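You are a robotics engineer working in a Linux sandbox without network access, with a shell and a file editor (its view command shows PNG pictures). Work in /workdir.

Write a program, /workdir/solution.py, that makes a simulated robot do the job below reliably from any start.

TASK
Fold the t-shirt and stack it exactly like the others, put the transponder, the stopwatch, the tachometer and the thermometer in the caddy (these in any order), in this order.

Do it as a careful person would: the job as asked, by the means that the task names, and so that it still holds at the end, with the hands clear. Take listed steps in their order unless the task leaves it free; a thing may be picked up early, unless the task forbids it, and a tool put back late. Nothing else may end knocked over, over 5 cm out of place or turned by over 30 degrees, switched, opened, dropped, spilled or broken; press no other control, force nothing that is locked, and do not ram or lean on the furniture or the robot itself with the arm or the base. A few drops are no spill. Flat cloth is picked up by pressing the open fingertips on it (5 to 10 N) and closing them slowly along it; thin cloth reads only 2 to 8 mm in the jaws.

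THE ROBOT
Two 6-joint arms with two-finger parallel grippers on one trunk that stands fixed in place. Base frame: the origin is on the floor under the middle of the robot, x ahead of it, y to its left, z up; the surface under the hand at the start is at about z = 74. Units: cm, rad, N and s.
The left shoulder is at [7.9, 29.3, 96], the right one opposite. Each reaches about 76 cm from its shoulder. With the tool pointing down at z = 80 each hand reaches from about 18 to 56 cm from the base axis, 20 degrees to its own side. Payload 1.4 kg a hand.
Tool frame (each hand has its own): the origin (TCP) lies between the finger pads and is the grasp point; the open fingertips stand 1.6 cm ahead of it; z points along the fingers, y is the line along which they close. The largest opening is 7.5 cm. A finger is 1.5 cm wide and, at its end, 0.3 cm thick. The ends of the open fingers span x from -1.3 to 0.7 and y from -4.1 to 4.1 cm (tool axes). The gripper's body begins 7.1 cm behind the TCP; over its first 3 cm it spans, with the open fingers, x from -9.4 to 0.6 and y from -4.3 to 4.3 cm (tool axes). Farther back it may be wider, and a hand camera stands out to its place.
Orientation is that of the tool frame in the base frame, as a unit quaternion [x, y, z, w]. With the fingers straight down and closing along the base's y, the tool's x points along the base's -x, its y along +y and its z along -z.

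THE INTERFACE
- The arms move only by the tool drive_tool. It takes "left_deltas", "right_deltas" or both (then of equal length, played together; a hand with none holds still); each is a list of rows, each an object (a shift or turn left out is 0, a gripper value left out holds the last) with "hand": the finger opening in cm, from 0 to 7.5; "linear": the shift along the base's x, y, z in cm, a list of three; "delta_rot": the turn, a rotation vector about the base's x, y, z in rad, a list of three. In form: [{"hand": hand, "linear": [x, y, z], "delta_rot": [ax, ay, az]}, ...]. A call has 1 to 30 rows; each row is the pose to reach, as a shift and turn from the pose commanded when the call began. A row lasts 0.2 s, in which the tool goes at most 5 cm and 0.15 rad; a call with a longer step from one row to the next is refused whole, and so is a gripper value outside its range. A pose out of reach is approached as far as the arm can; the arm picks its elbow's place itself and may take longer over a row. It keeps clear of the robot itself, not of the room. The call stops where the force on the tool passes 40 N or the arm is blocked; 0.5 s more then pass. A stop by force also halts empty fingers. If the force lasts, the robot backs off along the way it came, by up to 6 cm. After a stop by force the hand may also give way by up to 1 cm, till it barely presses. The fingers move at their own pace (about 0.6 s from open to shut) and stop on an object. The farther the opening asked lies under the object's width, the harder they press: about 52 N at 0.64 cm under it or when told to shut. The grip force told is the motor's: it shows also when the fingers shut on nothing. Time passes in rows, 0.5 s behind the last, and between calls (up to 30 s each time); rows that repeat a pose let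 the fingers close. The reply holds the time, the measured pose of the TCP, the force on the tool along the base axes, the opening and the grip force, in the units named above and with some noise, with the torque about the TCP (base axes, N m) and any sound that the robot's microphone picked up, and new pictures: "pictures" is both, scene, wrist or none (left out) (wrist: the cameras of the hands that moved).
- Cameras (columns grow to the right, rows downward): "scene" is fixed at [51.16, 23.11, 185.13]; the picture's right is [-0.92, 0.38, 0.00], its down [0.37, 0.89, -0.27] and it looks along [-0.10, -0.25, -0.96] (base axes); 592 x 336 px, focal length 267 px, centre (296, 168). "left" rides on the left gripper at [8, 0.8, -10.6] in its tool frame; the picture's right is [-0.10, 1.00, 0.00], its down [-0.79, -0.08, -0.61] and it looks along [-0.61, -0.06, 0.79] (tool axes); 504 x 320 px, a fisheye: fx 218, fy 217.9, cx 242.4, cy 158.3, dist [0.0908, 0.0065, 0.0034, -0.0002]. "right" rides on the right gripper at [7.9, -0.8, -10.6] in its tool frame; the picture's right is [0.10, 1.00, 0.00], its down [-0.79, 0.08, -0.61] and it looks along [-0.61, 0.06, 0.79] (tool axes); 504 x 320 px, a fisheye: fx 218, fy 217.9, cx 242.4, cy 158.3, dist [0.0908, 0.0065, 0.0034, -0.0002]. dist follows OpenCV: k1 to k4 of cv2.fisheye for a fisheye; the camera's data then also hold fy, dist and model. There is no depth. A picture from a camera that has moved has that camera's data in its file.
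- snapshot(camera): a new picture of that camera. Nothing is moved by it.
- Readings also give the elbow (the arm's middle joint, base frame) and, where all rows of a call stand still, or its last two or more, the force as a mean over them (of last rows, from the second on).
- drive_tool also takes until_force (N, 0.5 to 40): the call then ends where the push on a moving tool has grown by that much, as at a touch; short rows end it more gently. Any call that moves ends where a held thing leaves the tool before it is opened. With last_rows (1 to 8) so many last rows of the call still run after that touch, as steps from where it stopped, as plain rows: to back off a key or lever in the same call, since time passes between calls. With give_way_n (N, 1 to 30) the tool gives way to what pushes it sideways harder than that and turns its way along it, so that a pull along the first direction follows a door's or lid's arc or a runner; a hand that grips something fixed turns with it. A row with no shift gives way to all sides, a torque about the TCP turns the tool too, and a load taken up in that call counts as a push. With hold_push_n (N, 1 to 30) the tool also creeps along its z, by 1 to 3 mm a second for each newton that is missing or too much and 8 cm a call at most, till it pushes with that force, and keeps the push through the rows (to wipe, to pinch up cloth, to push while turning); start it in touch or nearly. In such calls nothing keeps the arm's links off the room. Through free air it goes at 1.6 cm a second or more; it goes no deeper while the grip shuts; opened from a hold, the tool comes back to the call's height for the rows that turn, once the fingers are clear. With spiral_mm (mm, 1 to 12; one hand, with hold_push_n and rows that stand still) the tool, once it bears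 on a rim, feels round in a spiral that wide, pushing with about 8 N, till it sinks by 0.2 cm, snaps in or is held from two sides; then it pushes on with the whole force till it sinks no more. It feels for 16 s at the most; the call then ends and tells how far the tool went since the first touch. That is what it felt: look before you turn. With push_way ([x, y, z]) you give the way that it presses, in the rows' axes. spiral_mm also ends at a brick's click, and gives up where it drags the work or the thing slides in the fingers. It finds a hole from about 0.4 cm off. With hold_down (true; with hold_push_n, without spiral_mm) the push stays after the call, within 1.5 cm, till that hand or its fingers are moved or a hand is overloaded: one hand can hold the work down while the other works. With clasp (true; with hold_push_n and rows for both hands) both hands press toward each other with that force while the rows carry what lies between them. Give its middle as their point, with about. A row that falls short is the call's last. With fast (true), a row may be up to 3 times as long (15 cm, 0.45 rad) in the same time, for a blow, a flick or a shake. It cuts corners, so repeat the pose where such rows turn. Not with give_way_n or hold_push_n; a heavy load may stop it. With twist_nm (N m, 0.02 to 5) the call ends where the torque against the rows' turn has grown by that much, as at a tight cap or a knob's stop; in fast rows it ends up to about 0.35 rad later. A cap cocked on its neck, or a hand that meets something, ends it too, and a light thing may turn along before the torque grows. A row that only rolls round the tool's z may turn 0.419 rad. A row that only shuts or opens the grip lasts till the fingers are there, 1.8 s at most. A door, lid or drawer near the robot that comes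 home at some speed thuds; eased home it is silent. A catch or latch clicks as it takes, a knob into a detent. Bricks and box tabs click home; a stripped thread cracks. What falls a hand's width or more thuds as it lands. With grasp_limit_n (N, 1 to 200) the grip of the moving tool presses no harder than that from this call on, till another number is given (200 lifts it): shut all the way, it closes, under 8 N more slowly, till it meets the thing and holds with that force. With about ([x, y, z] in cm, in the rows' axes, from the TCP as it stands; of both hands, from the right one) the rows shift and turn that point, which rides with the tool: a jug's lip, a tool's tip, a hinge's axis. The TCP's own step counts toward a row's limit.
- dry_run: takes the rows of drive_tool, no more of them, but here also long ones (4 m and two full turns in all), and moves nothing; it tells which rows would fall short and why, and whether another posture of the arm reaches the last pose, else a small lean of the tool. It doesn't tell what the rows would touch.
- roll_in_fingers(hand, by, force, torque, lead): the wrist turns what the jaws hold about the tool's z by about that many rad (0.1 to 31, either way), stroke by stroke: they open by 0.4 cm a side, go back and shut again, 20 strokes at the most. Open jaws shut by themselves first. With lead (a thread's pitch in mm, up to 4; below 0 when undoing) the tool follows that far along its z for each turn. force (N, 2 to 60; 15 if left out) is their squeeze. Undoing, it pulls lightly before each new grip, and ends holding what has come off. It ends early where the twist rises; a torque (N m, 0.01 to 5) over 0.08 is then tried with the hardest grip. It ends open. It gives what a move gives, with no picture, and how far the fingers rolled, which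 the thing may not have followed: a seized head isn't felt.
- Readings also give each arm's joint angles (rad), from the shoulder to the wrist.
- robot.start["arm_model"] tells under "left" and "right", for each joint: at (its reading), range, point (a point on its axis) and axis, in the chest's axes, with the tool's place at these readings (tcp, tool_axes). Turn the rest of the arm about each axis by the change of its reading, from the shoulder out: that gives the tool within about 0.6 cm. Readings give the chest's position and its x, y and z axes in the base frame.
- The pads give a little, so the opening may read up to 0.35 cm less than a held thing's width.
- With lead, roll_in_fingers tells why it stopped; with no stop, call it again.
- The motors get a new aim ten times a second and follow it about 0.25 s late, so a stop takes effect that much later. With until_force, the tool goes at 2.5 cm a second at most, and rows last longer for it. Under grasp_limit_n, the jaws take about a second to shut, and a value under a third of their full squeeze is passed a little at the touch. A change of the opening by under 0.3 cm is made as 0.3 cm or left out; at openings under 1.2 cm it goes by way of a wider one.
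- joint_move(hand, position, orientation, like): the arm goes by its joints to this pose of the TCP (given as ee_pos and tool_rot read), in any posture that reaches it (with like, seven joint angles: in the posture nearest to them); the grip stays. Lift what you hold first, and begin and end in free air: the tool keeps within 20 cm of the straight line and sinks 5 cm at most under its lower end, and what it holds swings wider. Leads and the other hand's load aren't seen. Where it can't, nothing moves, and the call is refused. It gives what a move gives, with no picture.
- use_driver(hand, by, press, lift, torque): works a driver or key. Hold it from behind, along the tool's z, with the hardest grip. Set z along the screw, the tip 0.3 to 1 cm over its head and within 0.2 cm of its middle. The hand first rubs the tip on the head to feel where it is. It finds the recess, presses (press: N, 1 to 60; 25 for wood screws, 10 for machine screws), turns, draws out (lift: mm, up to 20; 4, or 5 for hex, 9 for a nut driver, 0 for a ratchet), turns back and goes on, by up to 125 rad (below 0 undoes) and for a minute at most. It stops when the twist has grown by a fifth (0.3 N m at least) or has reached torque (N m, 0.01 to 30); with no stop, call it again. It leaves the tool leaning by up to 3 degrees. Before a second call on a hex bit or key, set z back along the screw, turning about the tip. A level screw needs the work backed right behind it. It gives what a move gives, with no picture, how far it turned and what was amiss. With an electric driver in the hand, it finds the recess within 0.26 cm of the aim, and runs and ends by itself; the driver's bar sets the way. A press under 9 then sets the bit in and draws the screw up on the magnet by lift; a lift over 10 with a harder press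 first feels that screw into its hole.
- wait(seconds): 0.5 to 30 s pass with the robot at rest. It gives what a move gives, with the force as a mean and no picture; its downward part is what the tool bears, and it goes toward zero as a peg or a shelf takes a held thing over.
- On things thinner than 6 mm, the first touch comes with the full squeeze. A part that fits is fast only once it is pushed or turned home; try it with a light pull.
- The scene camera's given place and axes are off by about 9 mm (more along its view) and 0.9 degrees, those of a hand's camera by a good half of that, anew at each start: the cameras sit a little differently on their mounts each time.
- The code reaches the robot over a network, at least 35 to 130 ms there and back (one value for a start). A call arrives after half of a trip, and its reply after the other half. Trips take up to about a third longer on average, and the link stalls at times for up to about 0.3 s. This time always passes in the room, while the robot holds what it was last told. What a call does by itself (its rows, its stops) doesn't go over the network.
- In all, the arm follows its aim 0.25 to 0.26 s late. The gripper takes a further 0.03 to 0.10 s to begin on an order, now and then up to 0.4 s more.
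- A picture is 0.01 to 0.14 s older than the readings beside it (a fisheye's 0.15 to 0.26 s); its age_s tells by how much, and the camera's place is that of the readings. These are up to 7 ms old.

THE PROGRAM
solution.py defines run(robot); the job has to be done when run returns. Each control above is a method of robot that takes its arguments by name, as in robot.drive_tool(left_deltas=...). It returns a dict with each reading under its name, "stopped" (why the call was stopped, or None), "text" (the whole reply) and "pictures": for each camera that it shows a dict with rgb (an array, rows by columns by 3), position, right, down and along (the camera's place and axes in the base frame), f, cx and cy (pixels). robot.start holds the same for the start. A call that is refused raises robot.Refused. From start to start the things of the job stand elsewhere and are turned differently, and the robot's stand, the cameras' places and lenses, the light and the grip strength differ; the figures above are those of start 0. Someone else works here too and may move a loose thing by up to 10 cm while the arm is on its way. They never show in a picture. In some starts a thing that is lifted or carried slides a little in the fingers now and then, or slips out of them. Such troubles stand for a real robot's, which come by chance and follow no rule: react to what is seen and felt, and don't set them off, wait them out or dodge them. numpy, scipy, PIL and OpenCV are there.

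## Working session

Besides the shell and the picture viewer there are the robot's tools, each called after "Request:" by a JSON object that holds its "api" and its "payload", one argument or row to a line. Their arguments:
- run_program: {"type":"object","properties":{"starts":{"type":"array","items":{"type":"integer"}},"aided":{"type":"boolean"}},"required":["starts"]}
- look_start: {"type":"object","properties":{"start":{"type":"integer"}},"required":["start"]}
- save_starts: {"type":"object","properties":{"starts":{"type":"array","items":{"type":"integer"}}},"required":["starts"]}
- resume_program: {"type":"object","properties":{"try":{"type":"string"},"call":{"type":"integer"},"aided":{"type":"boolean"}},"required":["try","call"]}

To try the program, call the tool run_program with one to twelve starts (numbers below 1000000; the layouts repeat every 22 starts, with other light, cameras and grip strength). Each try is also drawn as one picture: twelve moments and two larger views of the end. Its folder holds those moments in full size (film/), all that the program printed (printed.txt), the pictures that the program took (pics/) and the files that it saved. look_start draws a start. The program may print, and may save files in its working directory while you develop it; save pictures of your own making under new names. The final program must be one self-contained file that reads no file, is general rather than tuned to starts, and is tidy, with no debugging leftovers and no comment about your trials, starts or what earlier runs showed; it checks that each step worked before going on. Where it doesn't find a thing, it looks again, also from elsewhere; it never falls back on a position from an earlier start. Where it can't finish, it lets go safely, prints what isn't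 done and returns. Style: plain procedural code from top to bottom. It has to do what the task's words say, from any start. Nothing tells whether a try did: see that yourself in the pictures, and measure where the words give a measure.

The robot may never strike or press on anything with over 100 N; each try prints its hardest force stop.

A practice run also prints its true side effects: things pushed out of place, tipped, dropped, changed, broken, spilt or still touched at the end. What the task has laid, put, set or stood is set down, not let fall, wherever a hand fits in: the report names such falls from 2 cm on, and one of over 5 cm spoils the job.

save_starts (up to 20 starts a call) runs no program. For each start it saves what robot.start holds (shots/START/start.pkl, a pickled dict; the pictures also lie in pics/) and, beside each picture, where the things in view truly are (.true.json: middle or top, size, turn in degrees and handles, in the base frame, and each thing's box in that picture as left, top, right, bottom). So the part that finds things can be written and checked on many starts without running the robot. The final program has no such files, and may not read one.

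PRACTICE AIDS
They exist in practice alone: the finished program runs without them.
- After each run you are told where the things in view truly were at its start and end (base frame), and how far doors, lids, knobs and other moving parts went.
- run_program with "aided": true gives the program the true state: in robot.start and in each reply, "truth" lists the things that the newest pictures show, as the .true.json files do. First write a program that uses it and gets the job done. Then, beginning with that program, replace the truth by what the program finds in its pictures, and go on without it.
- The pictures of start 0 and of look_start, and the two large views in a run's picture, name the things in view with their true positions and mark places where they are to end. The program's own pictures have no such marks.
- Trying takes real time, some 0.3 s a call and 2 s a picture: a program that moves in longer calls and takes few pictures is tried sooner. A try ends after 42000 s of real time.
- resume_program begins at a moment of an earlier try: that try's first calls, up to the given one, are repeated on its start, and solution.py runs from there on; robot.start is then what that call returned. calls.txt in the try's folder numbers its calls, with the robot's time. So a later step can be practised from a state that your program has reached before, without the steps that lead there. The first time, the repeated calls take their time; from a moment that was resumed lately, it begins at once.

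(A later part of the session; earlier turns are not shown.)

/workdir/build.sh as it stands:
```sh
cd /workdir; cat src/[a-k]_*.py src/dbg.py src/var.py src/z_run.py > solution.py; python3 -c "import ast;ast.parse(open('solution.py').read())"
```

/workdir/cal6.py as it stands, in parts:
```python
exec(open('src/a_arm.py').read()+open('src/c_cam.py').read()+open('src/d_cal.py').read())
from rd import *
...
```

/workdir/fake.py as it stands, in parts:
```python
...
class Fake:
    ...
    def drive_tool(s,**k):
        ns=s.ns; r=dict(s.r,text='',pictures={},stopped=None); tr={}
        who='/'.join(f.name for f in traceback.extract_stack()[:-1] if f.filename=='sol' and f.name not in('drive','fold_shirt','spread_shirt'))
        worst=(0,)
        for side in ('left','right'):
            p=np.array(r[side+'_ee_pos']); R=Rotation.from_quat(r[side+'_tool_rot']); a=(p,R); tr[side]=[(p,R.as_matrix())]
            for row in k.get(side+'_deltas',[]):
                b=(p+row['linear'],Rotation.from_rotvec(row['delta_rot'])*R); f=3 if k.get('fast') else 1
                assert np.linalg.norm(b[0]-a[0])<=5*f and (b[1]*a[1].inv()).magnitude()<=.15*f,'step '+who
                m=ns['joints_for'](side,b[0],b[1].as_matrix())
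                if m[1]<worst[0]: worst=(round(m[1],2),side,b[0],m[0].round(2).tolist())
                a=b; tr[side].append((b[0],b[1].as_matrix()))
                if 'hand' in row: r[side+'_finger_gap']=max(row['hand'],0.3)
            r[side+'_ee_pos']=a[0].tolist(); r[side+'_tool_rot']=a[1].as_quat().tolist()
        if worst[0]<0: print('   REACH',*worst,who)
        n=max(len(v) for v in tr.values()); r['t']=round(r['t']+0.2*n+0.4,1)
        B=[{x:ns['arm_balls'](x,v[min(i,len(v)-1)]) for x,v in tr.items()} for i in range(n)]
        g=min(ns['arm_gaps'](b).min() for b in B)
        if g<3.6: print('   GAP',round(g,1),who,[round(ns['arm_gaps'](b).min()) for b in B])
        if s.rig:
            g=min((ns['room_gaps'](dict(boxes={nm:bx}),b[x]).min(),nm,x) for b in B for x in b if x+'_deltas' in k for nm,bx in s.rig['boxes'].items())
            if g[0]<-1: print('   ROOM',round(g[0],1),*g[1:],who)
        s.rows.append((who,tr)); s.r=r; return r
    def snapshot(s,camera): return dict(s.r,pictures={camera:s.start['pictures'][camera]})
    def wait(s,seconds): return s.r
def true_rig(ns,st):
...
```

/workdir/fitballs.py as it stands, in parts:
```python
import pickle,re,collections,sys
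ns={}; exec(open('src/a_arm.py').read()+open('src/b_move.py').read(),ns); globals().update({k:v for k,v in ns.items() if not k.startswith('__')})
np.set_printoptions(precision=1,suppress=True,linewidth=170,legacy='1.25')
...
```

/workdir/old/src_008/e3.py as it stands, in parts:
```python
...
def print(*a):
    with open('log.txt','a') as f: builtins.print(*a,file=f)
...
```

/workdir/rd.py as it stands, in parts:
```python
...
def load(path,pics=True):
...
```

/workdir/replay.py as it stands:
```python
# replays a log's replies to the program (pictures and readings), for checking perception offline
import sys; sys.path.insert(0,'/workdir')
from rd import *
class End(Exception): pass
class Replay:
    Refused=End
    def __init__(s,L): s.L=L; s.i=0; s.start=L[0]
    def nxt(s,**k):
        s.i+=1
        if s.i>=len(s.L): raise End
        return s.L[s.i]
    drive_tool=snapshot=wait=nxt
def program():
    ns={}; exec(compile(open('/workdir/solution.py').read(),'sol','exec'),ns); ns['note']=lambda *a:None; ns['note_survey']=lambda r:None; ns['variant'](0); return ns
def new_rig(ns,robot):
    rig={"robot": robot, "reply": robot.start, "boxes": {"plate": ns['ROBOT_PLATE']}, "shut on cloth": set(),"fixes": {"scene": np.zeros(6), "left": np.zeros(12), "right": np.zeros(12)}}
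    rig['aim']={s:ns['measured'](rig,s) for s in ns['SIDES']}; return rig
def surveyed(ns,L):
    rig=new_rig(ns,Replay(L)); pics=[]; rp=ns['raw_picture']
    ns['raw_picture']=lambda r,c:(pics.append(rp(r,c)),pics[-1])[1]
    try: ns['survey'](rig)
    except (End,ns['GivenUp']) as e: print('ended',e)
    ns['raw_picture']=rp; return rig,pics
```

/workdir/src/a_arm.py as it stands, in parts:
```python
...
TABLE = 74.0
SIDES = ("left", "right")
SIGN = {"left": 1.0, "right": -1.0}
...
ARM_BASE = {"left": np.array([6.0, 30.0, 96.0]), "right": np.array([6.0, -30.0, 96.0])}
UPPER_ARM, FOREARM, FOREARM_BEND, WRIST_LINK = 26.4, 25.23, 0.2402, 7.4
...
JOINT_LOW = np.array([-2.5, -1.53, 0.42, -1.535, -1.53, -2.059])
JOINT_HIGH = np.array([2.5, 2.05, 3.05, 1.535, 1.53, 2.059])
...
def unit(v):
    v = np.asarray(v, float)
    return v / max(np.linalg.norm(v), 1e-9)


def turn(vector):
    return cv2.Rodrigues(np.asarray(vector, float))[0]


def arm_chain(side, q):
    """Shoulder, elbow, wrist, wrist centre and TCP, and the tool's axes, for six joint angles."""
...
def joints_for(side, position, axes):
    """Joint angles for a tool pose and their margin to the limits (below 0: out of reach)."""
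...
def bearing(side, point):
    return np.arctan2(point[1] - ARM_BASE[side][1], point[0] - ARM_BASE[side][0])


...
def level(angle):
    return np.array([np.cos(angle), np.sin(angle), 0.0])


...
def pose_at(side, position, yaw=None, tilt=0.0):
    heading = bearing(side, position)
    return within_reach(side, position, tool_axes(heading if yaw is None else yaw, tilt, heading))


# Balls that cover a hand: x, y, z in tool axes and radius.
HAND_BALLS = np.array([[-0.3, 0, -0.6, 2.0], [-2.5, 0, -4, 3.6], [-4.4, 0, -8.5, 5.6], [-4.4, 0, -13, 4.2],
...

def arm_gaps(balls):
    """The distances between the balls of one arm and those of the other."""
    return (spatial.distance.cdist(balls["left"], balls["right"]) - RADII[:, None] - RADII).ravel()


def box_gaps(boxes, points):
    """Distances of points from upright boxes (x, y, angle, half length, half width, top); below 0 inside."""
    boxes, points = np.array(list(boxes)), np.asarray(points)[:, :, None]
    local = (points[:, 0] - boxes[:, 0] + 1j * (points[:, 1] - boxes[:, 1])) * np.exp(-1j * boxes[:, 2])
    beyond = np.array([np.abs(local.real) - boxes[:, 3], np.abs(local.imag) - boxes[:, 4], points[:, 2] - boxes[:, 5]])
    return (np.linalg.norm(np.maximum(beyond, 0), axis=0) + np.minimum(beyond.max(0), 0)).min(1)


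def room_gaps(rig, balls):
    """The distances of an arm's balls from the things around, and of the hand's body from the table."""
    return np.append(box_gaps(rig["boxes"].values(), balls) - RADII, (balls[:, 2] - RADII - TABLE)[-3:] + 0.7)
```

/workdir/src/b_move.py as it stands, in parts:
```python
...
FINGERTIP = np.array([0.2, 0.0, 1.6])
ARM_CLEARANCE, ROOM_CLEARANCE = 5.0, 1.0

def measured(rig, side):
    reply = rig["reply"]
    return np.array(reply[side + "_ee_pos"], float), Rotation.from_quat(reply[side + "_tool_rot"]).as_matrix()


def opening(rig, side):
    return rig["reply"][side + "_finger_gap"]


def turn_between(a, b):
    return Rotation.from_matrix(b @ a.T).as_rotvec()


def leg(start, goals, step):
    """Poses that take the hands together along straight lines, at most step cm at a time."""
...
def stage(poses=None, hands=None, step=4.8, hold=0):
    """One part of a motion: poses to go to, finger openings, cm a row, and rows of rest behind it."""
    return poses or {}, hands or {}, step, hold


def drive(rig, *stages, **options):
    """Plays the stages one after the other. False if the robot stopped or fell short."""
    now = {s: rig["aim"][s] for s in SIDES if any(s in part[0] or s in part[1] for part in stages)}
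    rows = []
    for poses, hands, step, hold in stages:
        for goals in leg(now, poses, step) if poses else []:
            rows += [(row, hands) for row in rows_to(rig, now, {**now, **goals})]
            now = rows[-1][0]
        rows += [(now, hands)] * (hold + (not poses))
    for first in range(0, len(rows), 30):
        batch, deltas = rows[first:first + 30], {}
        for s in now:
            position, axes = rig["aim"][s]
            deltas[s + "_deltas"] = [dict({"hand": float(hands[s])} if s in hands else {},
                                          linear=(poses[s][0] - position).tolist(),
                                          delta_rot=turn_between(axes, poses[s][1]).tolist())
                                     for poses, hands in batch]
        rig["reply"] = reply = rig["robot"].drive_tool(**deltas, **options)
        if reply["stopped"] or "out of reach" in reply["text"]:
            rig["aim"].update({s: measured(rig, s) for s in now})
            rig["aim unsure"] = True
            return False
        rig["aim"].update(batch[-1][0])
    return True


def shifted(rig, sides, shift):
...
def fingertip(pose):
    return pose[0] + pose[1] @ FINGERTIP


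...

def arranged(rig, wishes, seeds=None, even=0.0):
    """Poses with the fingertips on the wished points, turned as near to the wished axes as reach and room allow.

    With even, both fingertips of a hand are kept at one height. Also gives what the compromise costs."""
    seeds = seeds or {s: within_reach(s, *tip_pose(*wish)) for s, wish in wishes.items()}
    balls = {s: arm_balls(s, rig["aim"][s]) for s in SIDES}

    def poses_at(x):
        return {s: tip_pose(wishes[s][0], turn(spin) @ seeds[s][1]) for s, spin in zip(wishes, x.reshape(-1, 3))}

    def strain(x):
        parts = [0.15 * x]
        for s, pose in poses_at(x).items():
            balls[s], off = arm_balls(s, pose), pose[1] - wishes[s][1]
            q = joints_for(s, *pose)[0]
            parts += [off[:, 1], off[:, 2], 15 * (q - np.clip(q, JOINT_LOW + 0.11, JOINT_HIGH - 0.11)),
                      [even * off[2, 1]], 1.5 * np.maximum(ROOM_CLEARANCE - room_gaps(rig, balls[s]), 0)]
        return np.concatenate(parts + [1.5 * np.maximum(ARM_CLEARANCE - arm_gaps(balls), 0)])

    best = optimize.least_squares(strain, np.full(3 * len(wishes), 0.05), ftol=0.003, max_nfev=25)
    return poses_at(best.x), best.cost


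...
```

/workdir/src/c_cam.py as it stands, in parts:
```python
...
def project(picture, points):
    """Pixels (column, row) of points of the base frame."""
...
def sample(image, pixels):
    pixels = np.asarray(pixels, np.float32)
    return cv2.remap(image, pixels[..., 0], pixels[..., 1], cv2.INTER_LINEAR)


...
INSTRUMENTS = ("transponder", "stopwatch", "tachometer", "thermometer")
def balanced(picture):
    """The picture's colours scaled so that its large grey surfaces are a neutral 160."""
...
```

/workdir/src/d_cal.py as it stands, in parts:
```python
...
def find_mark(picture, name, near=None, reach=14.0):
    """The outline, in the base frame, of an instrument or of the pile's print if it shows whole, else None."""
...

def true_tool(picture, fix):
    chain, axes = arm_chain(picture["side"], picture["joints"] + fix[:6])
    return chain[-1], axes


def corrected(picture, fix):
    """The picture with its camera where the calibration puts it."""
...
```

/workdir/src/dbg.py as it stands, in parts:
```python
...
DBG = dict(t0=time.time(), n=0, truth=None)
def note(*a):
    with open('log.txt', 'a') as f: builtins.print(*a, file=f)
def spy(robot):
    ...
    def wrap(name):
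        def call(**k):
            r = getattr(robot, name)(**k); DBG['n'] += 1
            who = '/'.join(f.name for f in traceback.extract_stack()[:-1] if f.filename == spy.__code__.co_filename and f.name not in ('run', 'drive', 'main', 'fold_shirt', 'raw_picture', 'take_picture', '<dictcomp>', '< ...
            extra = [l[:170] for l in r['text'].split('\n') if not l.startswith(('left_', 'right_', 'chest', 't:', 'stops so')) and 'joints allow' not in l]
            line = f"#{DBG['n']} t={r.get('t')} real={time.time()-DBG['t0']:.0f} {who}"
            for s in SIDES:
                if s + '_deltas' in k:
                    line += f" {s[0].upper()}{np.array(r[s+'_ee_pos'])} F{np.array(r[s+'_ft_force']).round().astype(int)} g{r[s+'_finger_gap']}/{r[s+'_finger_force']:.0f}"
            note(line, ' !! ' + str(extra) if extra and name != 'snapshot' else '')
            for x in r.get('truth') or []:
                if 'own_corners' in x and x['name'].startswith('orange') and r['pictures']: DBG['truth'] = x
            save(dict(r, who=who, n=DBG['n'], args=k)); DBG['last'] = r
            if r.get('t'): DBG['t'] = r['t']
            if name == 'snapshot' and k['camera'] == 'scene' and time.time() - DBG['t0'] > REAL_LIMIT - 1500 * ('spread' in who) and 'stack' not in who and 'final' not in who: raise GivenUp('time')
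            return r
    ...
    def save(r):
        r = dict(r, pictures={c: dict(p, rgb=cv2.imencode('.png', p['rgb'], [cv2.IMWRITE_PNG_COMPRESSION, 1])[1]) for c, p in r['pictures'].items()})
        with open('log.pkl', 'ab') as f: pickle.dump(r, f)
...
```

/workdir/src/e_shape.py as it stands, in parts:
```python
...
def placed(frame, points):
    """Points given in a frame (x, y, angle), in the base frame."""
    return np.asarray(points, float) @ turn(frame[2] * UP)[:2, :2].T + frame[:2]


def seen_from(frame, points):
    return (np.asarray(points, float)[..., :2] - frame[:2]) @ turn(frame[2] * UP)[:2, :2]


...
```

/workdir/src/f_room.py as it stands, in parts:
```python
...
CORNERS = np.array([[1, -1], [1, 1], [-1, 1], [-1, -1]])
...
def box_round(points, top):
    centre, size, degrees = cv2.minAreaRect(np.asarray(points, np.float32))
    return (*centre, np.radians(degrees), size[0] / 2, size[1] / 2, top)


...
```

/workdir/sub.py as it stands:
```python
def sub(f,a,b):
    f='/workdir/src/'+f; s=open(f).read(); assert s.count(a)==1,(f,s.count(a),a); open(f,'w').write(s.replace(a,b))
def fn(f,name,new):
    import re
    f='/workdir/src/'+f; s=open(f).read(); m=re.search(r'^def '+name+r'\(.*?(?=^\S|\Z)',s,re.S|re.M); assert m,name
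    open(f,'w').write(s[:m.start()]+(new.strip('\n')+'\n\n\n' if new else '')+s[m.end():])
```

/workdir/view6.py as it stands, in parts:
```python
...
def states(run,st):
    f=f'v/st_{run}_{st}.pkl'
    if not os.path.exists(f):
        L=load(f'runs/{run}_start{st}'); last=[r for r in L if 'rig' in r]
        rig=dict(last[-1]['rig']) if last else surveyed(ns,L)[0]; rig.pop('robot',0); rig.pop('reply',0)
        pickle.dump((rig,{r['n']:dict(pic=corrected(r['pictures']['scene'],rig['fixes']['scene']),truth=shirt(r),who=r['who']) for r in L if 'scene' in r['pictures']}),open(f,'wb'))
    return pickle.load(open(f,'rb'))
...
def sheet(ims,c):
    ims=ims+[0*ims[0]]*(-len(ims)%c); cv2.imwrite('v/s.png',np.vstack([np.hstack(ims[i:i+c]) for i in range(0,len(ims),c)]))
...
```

```bash
cd /workdir && cat > z4.py <<'E'
from view6 import *
import ev as E
X=[]
for st in range(12):
    rig,S=states('010',st); o=[]
    for s in SIDES:
        p=pose_at(s,[45,15*SIGN[s],76]); ch,ax=arm_chain(s,joints_for(s,*p)[0]+rig['fixes'][s][:6])
        o+=[np.degrees(p[1].T@turn_between(p[1],ax)),ch[-1]-p[0]]
    print(st,*o)
    L=load(f'runs/010_start{st}',False)
    for r in L[30:]:
        if r['who'].endswith('pinch') and not r['stopped'] and 'reach' not in r['text'] and 'stack' not in r['who']:
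            for s in SIDES:
                if s+'_deltas' in r['args'] and r[s+'_finger_gap']<0.35:
                    p=measured(dict(reply=r),s); ch,ax=arm_chain(s,joints_for(s,*p)[0]+rig['fixes'][s][:6])
                    X.append((fingertip(p)[2]-74,fingertip((ch[-1],ax))[2]-74,np.linalg.norm(p[0][:2]-ARM_BASE[s][:2])))
X=np.array(X); np.set_printoptions(precision=2)
for a,b in((0,35),(35,50),(50,80)):
    m=(X[:,2]>a)&(X[:,2]<=b); print(a,b,m.sum(),X[m,:2].mean(0),X[m,:2].std(0))
E
timeout 400 python3 z4.py
```

```text
0 [-0.7 -0.6  0.7] [ 0.2 -0.1  0.1] [-2.  -0.4  2.4] [ 0.2 -0.2  0.1]
1 [0.  0.1 0.7] [-0.  -0.   0.1] [0.1 1.7 2.4] [-0.4 -0.2 -0.4]
2 [-2.6 -0.4  1. ] [ 0.1 -0.1  0.1] [ 1.5  0.6 -1.8] [-0.1  0.1 -0.1]
3 [ 3.9  0.2 -2.5] [-0.   0.2  0.1] [ 0.4  2.5 -0.3] [-0.5 -0.2 -0.5]
4 [ 1.6  0.6 -0.6] [-0.2  0.  -0.1] [2.5 0.2 1.3] [-0.1  0.2 -0.1]
5 [ 2.2 -0.2  0.1] [ 0.2 -0.1 -0.1] [ 0.1 -1.6 -0.6] [0.4 0.2 0.3]
6 [-0.2 -3.6  0.3] [ 0.6 -0.3  0.7] [-1.2 -0.6  2.9] [ 0.2 -0.1  0.1]
7 [ 0.   0.3 -2.9] [-0.1  0.   0. ] [-1.4  1.3 -1.1] [-0.2 -0.2 -0.2]
8 [ 0.9 -4.1 -0.6] [ 0.5 -0.2  1. ] [-1.4  1.9 -0.4] [-0.4 -0.3 -0.3]
9 [ 2.1  0.6 -3.9] [-0.2 -0.   0.1] [-1.3  0.  -0.3] [-0.   0.1 -0. ]
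10 [-0.2  1.5  3.8] [-0.3  0.2 -0.2] [-2.4  0.7  1.7] [-0.1 -0.3 -0.2]
11 [ 0.5  0.1 -0.5] [ 0.1  0.2 -0. ] [-0.  -0.3  1.2] [ 0.2 -0.1  0.1]
0 35 27 [0.38 0.29] [0.33 0.3 ]
35 50 22 [0.36 0.37] [0.47 0.47]
50 80 47 [0.55 0.57] [0.57 0.35]
```

```bash
cd /workdir && cat > e1.py <<'E'
from sub import *
s=open('src/a_arm.py').read()
a=s.index('# Balls that cover a hand'); b=s.index('def arm_gaps')
s=s[:a]+'''# Balls that cover an arm: link (upper arm, forearm, wrist, hand), place across and along the link, and radius.
BALLS = np.array([(0, 0, 26.6 * t, 5.5) for t in np.linspace(0, 1, 7)]
                 + [(1, 3.3 - 2 * t, 6.8 + 18.6 * t, 4.2) for t in np.linspace(0, 1, 5)]
                 + [(2, 0, 6.3, 4.2), (2, 6.3, 6.6, 3.5), (3, -0.6, -0.2, 1.6), (3, -2, -5.5, 3.9), (3, -5, -8, 4.6),
                    (3, -4, -13, 3.2), (3, 2.7, -12.9, 1.1), (3, 7.9, -12, 1.9)])
LINKS, RADII = BALLS[:, 0].astype(int), BALLS[:, 3]


def arm_balls(side, pose):
    """Centres of the balls that cover the arm and its hand in this pose."""
    q = joints_for(side, *pose)[0]
    chain = arm_chain(side, q)[0]
    along = np.diff(chain[:4], axis=0) / [[UPPER_ARM], [FOREARM], [WRIST_LINK]]
    across = along @ turn(np.pi / 2 * level(q[0] + np.pi / 2))
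    return (np.vstack([chain[:3], pose[0]])[LINKS] + BALLS[:, 1:2] * np.vstack([across, pose[1][:, 0]])[LINKS]
            + BALLS[:, 2:3] * np.vstack([along, pose[1][:, 2]])[LINKS])


'''+s[b:]
open('src/a_arm.py','w').write(s)
fn('a_arm.py','room_gaps','''
def room_gaps(boxes, balls):
    """The distances of an arm's balls from the boxes, of the hand from the table, and of its camera from the shoulder."""
    return np.hstack([(box_gaps(boxes, balls) - RADII)[6:], (balls[:, 2] - RADII - TABLE)[-4:],
                      np.linalg.norm(balls[-1] - balls[0]) - 7.5])
''')
sub('b_move.py','ARM_CLEARANCE, ROOM_CLEARANCE = 5.0, 1.0\n','''ARM_CLEARANCE, ROOM_CLEARANCE = 3.6, 1.5
JOINT_STIFFNESS = np.repeat([8000.0, 1000.0], 3)
TOUCH_LEVEL = TABLE + 0.3

''')
sub('b_move.py','def opening(','''def tool_at(side, q):
    chain, axes = arm_chain(side, q)
    return chain[-1], axes


def true_tip(rig, side):
    """Where the fingertips are, with the calibrated errors of the joints allowed for."""
    return fingertip(tool_at(side, joints_for(side, *measured(rig, side))[0] + rig["fixes"][side][:6]))


def aimed(rig, side, pose, force=0.0):
    """What to command so that the soft arm truly takes this pose and bears down there with that force."""
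    q = joints_for(side, *pose)[0]
    heights = np.array([fingertip(tool_at(side, q + step))[2] for step in 0.01 * np.eye(7, 6)])
    give = force * (heights[:6] - heights[6]) / 0.01 / JOINT_STIFFNESS
    return tool_at(side, np.clip(q - rig["fixes"][side][:6] - give, JOINT_LOW + 0.02, JOINT_HIGH - 0.02))


def opening(''')
fn('b_move.py','rows_to','''
def rows_to(rig, start, poses, caution, split=True):
    """The rows of one short step, with the hands leaned aside where they would meet the robot or a joint would end."""
    balls = {s: arm_balls(s, pose) for s, pose in {**rig["aim"], **poses}.items()}
    if arm_gaps(balls).min() < ARM_CLEARANCE + caution - 1 or any(
            joints_for(s, *poses[s])[1] < 0.01 + 0.03 * caution
            or room_gaps([rig["boxes"]["plate"]], balls[s]).min() < 0.5 + caution for s in poses):
        poses = arranged(rig, {s: (fingertip(poses[s]), poses[s][1]) for s in poses}, start, caution=caution)[0]
    moves = {s: (poses[s][0] - start[s][0], turn_between(start[s][1], poses[s][1])) for s in poses}
    count = int(max(max(np.linalg.norm(shift) / 4.95, np.linalg.norm(spin) / 0.148) for shift, spin in moves.values())) + 1
    rows = [start]
    for t in np.arange(1, count + 1) / count:
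        row = {s: (start[s][0] + t * shift, turn(t * spin) @ start[s][1]) for s, (shift, spin) in moves.items()}
        rows += rows_to(rig, rows[-1], row, caution, False) if split and t < 1 else [row]
    return rows[1:]


def safe_rows(rig, steps, caution):
    """The rows, as poses and finger openings, that lead from the commanded poses through these steps."""
    rows, last = [(rig["aim"], {})], None
    for poses, hands in steps:
        rows += [(row, hands) for row in ([rows[-1][0]] if poses is last else rows_to(rig, rows[-1][0], poses, caution))]
        last = poses
    return rows[1:]


def as_deltas(rig, rows):
    return {s + "_deltas": [dict({"hand": float(hands[s])} if s in hands else {},
                                 linear=(poses[s][0] - rig["aim"][s][0]).tolist(),
                                 delta_rot=turn_between(rig["aim"][s][1], poses[s][1]).tolist())
                            for poses, hands in rows] for s in rows[0][0]}
''')
fn('b_move.py','drive','''
def drive(rig, *stages, **options):
    """Plays the stages one after the other. False if the robot stopped or fell short."""
    now = {s: rig["aim"][s] for s in SIDES if any(s in part[0] or s in part[1] for part in stages)}
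    steps, caution = [], 0
    for poses, hands, step, hold in stages:
        for goals in leg(now, poses, step) if poses else []:
            now = {**now, **goals}
            steps.append((now, hands))
        steps += [(now, hands)] * (hold + (not poses))
    rows = safe_rows(rig, steps, caution)
    while rows:
        deltas = as_deltas(rig, rows[:30])
        if caution < 3 and "fall short" in rig["robot"].dry_run(**deltas)["text"]:
            caution += 1.5
            rows = safe_rows(rig, rows, caution)
            continue
        rig["reply"] = reply = rig["robot"].drive_tool(**deltas, **options)
        if reply["stopped"] or "out of reach" in reply["text"]:
            rig["aim"].update({s: measured(rig, s) for s in now})
            rig["aim unsure"] = True
            return False
        rig["aim"].update(rows[:30][-1][0])
        rows = rows[30:]
    return True
''')
sub('b_move.py','seeds=None, even=0.0):','seeds=None, even=0.0, caution=0.0):')
sub('b_move.py','''            parts += [off[:, 1], off[:, 2], 15 * (q - np.clip(q, JOINT_LOW + 0.11, JOINT_HIGH - 0.11)),
                      [even * off[2, 1]], 1.5 * np.maximum(ROOM_CLEARANCE - room_gaps(rig, balls[s]), 0)]
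        return np.concatenate(parts + [1.5 * np.maximum(ARM_CLEARANCE - arm_gaps(balls), 0)])''','''            parts += [off[:, 1], off[:, 2], 15 * (q - np.clip(q, JOINT_LOW + margin, JOINT_HIGH - margin)),
                      [even * off[2, 1]],
                      1.5 * np.maximum(ROOM_CLEARANCE + caution - room_gaps(rig["boxes"].values(), balls[s]), 0)]
        return np.concatenate(parts + [1.5 * np.maximum(ARM_CLEARANCE + caution - arm_gaps(balls), 0)])''')
sub('b_move.py','''    balls = {s: arm_balls(s, rig["aim"][s]) for s in SIDES}

''','''    balls, margin = {s: arm_balls(s, rig["aim"][s]) for s in SIDES}, 0.12 + 0.02 * caution

''')
fn('b_move.py','glide','''
def way_through(rig, path, step=4.0, hands=None):
    """Stages that take the fingertips through wished points and axes."""
    poses, stages = rig["aim"], []
    for wishes in path:
        poses = arranged(rig, wishes, poses)[0]
        stages.append(stage(poses, hands, step))
    return stages


def glide(rig, path, step=4.0):
    return drive(rig, *way_through(rig, path, step))
''')
fn('d_cal.py','true_tool','''
def true_tool(picture, fix):
    return tool_at(picture["side"], picture["joints"] + fix[:6])
''')
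sub('dbg.py',"""            r = getattr(robot, name)(**k); DBG['n'] += 1
""","""            r = getattr(robot, name)(**k); DBG['calls'] = DBG.get('calls', 0) + 1
            if name == 'dry_run':
                if 'every row' not in r['text']: note('DRY', r['text'][:150])
                return r
            DBG['n'] += 1
""")
sub('dbg.py',"save(dict(r, who=who, n=DBG['n'], args=k))","save(dict(r, who=who, n=DBG['n'], args=k, call=DBG['calls'], **({'rig': {a: b for a, b in DBG['rig'].items() if a not in ('robot', 'reply')}} if name == 'snapshot' and 'middle' in DBG['rig'] else {})))")
sub('z_run.py','    try:\n','    note_rig(rig)\n    try:\n')
open('src/dbg.py','a').write("def note_rig(rig): DBG['rig']=rig\n")
E
python3 e1.py && sed -i "s/g<3.6/g<2.3/; s/ns\['room_gaps'\](dict(boxes={nm:bx}),b\[x\])/ns['room_gaps']([bx],b[x])/; s/    def wait(s,seconds)/    def dry_run(s,**k): return dict(text='every row is in reach')\n    def wait(s,seconds)/" fake.py && sh build.sh && cat > z5.py <<'E'
from view6 import *
from fake import *
q=np.array([.3,.4,1.5,.5,.2,.3]); p=tool_at('left',q); c=arm_chain('left',q)[0]; e=unit(c[3]-c[2]); print(arm_balls('left',p)[13], c[2]+6.6*e+6.3*np.cross(e,level(q[0]+np.pi/2)))
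for st in range(22):
    f,rig=true_rig(ns,st); B=rig['boxes']; o=[]
    for n in INSTRUMENTS:
        b=B[n]; o.append(f"{n[:2]} ({b[0]:.0f},{b[1]-rig['middle']:.0f}) r{np.hypot(b[0]-6,b[1]-30):.0f} a{abs((np.degrees(b[2]-bearing('left',b))+90)%180-90):.0f}")
    print(st,round(rig['middle']),*o,'cad',round(B['caddy'][1]-8-rig['middle']),round(np.degrees(B['caddy'][2])),'bask',round(placed(np.array(B['basket']),CORNERS*B['basket'][3:5])[:,1].max()-rig['middle']),'pile',np.round(B['pile'][:2]),round(np.degrees(B['pile'][2])))
E
timeout 200 python3 z5.py
```

```text
[ 50.4  43.7 117.5] [ 50.4  43.7 117.5]Traceback (most recent call last):
  File "/workdir/z5.py", line 8, in <module>
    print(st,round(rig['middle']),*o,'cad',round(B['caddy'][1]-8-rig['middle']),round(np.degrees(B['caddy'][2])),'bask',round(placed(np.array(B['basket']),CORNERS*B['basket'][3:5])[:,1].max()-rig['middle']),'pile',np.round(B['pile'][:2]),round(np.degrees(B['pile'][2])))
                                                                                                                                              ~^^^^^^^^^^
KeyError: 'basket'
```

```bash
cd /workdir && sed -i "s/,'bask',round(placed.*rig\['middle'\]),'pile'/,'pile'/" z5.py && timeout 200 python3 z5.py; grep -h "BOX basket" runs/010_start*/log.txt | cut -c1-70
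```

```text
[ 50.4  43.7 117.5] [ 50.4  43.7 117.5]
0 3 tr (40,26) r34 a4 st (52,37) r47 a46 ta (40,37) r36 a63 th (64,23) r58 a50 cad 26 0 pile [ 30. -33.] 7
1 -3 tr (51,28) r46 a89 st (45,33) r39 a8 ta (54,39) r48 a71 th (61,27) r55 a37 cad 26 0 pile [ 29. -40.] 1
2 1 tr (43,30) r37 a20 st (44,40) r39 a38 ta (53,38) r48 a78 th (61,29) r55 a45 cad 28 0 pile [ 30. -38.] -2
3 6 tr (44,28) r38 a20 st (55,44) r53 a19 ta (51,38) r47 a34 th (59,27) r53 a75 cad 28 0 pile [ 30. -33.] 1
4 -4 tr (64,26) r59 a49 st (55,44) r50 a1 ta (42,36) r36 a82 th (49,30) r43 a64 cad 28 0 pile [ 30. -43.] 1
5 6 tr (46,27) r40 a14 st (60,36) r55 a5 ta (47,49) r49 a23 th (58,26) r52 a25 cad 28 0 pile [ 38. -32.] 3
6 1 tr (43,28) r37 a68 st (54,33) r48 a12 ta (62,32) r56 a9 th (52,25) r46 a45 cad 28 0 pile [ 32. -37.] -4
7 6 tr (42,28) r36 a45 st (51,42) r48 a19 ta (50,32) r44 a0 th (54,24) r48 a8 cad 28 0 pile [ 30. -32.] 2
8 -4 tr (53,26) r48 a21 st (47,45) r43 a41 ta (47,36) r41 a88 th (63,27) r57 a75 cad 28 0 pile [ 29. -42.] 2
9 6 tr (48,30) r42 a11 st (43,40) r40 a32 ta (44,48) r45 a87 th (62,28) r56 a20 cad 28 0 pile [ 31. -33.] -1
10 14 tr (43,27) r39 a69 st (44,37) r43 a17 ta (66,34) r63 a62 th (52,22) r46 a81 cad 25 0 pile [ 31. -21.] 3
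11 -3 tr (51,25) r46 a15 st (69,31) r63 a0 ta (44,46) r40 a73 th (60,25) r54 a12 cad 26 0 pile [ 30. -40.] -1
12 3 tr (46,28) r40 a2 st (45,35) r39 a47 ta (67,30) r61 a74 th (53,21) r48 a25 cad 26 0 pile [ 30. -34.] 5
13 -3 tr (42,27) r36 a3 st (52,40) r47 a51 ta (66,31) r60 a8 th (48,26) r43 a44 cad 27 0 pile [ 30. -40.] 3
14 -4 tr (56,24) r51 a78 st (48,47) r44 a25 ta (52,38) r46 a82 th (62,28) r56 a85 cad 28 0 pile [ 30. -43.] 1
15 1 tr (42,28) r36 a69 st (47,44) r44 a82 ta (58,39) r53 a7 th (50,28) r44 a52 cad 28 0 pile [ 30. -38.] 1
16 7 tr (45,29) r39 a23 st (62,31) r57 a40 ta (43,44) r42 a86 th (52,26) r46 a18 cad 27 0 pile [ 29. -30.] 3
17 -2 tr (47,25) r42 a18 st (52,43) r48 a44 ta (55,34) r49 a31 th (56,21) r52 a54 cad 25 0 pile [ 35. -37.] 5
18 8 tr (46,28) r40 a9 st (46,42) r45 a79 ta (64,33) r59 a34 th (62,24) r56 a60 cad 25 0 pile [ 30. -28.] 3
19 6 tr (48,29) r42 a22 st (43,37) r40 a29 ta (56,43) r53 a45 th (58,30) r53 a26 cad 28 0 pile [ 30. -33.] 1
20 -4 tr (45,29) r39 a22 st (68,42) r63 a72 ta (44,39) r39 a43 th (53,29) r47 a51 cad 28 0 pile [ 29. -43.] 0
21 -3 tr (48,29) r42 a14 st (56,46) r52 a28 ta (50,37) r44 a83 th (68,26) r63 a22 cad 27 0 pile [ 31. -40.] 4
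BOX basket [ 61.9 -38.1   0.1  14.9  11.5  82.4] None
BOX basket [ 62.5 -44.4   1.5  11.4  15.1  82.4] None
BOX basket [ 62.1 -28.6   0.2  13.7  11.7  82.4] None
BOX basket [ 62.7 -41.    1.5  11.4  15.3  82.4] None
BOX basket [ 62.8 -38.1   0.1  15.   11.6  82.4] None
BOX basket [ 62.  -29.    1.4  11.1  15.2  82.4] None
BOX basket [ 61.6 -40.6   1.3  11.6  15.1  82.4] None
BOX basket [ 62.3 -31.6   0.    9.3  11.4  82.4] None
BOX basket [ 64.5 -36.9   1.6  11.3  15.2  82.4] None
BOX basket [ 62.7 -29.4   0.2  15.2  11.7  82.4] None
BOX basket [ 60.  -37.5   0.1  15.1  11.2  82.4] None
BOX basket [ 61.1 -34.1   1.6  11.5  15.2  82.4] None
```

```bash
cd /workdir && cat > z6.py <<'E'
from view6 import *
ims={n:[] for n in INSTRUMENTS}
for st in range(12):
    rig,S=states('010',st); L=load(f'runs/010_start{st}')[:15]; T={x['name']:x for r in L for x in r.get('truth') or []}; best={}
    for r in L[1:]:
        if r.get('t'): last=r
        if 'left' in r['pictures']:
            tool=measured(dict(reply=last),'left'); p=corrected(dict(r['pictures']['left'],side='left',tool=tool,joints=joints_for('left',*tool)[0]),rig['fixes']['left'])
            for n in INSTRUMENTS:
                o=find_mark(p,n); d=np.linalg.norm(p['position']-T[n]['centre'])
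                if o is not None and d<best.get(n,(99,))[0]: best[n]=(d,p,o)
    for n,(d,p,o) in best.items():
        c=T[n]['centre']; fr=np.r_[c[:2],np.radians(T[n]['yaw'])]; k=16; G=placed(fr,np.stack(np.meshgrid(np.arange(-5,5,1/k),np.arange(5,-5,-1/k)),-1))
        im=np.clip(sample(balanced(p),project(p,np.dstack([G,G[...,0]*0+74.9])))[...,::-1]*1.3,0,255).astype(np.uint8).copy()
        to=lambda P:((P*[1,-1]+5)*k).astype(np.int32)
        cv2.polylines(im,[to(CORNERS*T[n]['size'][:2]/2)],True,(0,0,0)); b=np.array(box_round(o,0)); cv2.polylines(im,[to(seen_from(fr,placed(b,CORNERS*b[3:5])))],True,(255,0,255)); ims[n].append(im)
sheet(sum((v[:9]+[0*v[0]]*(9-len(v)) for v in ims.values()),[]),9)
E
timeout 500 python3 z6.py
```

```text
(no output)
```

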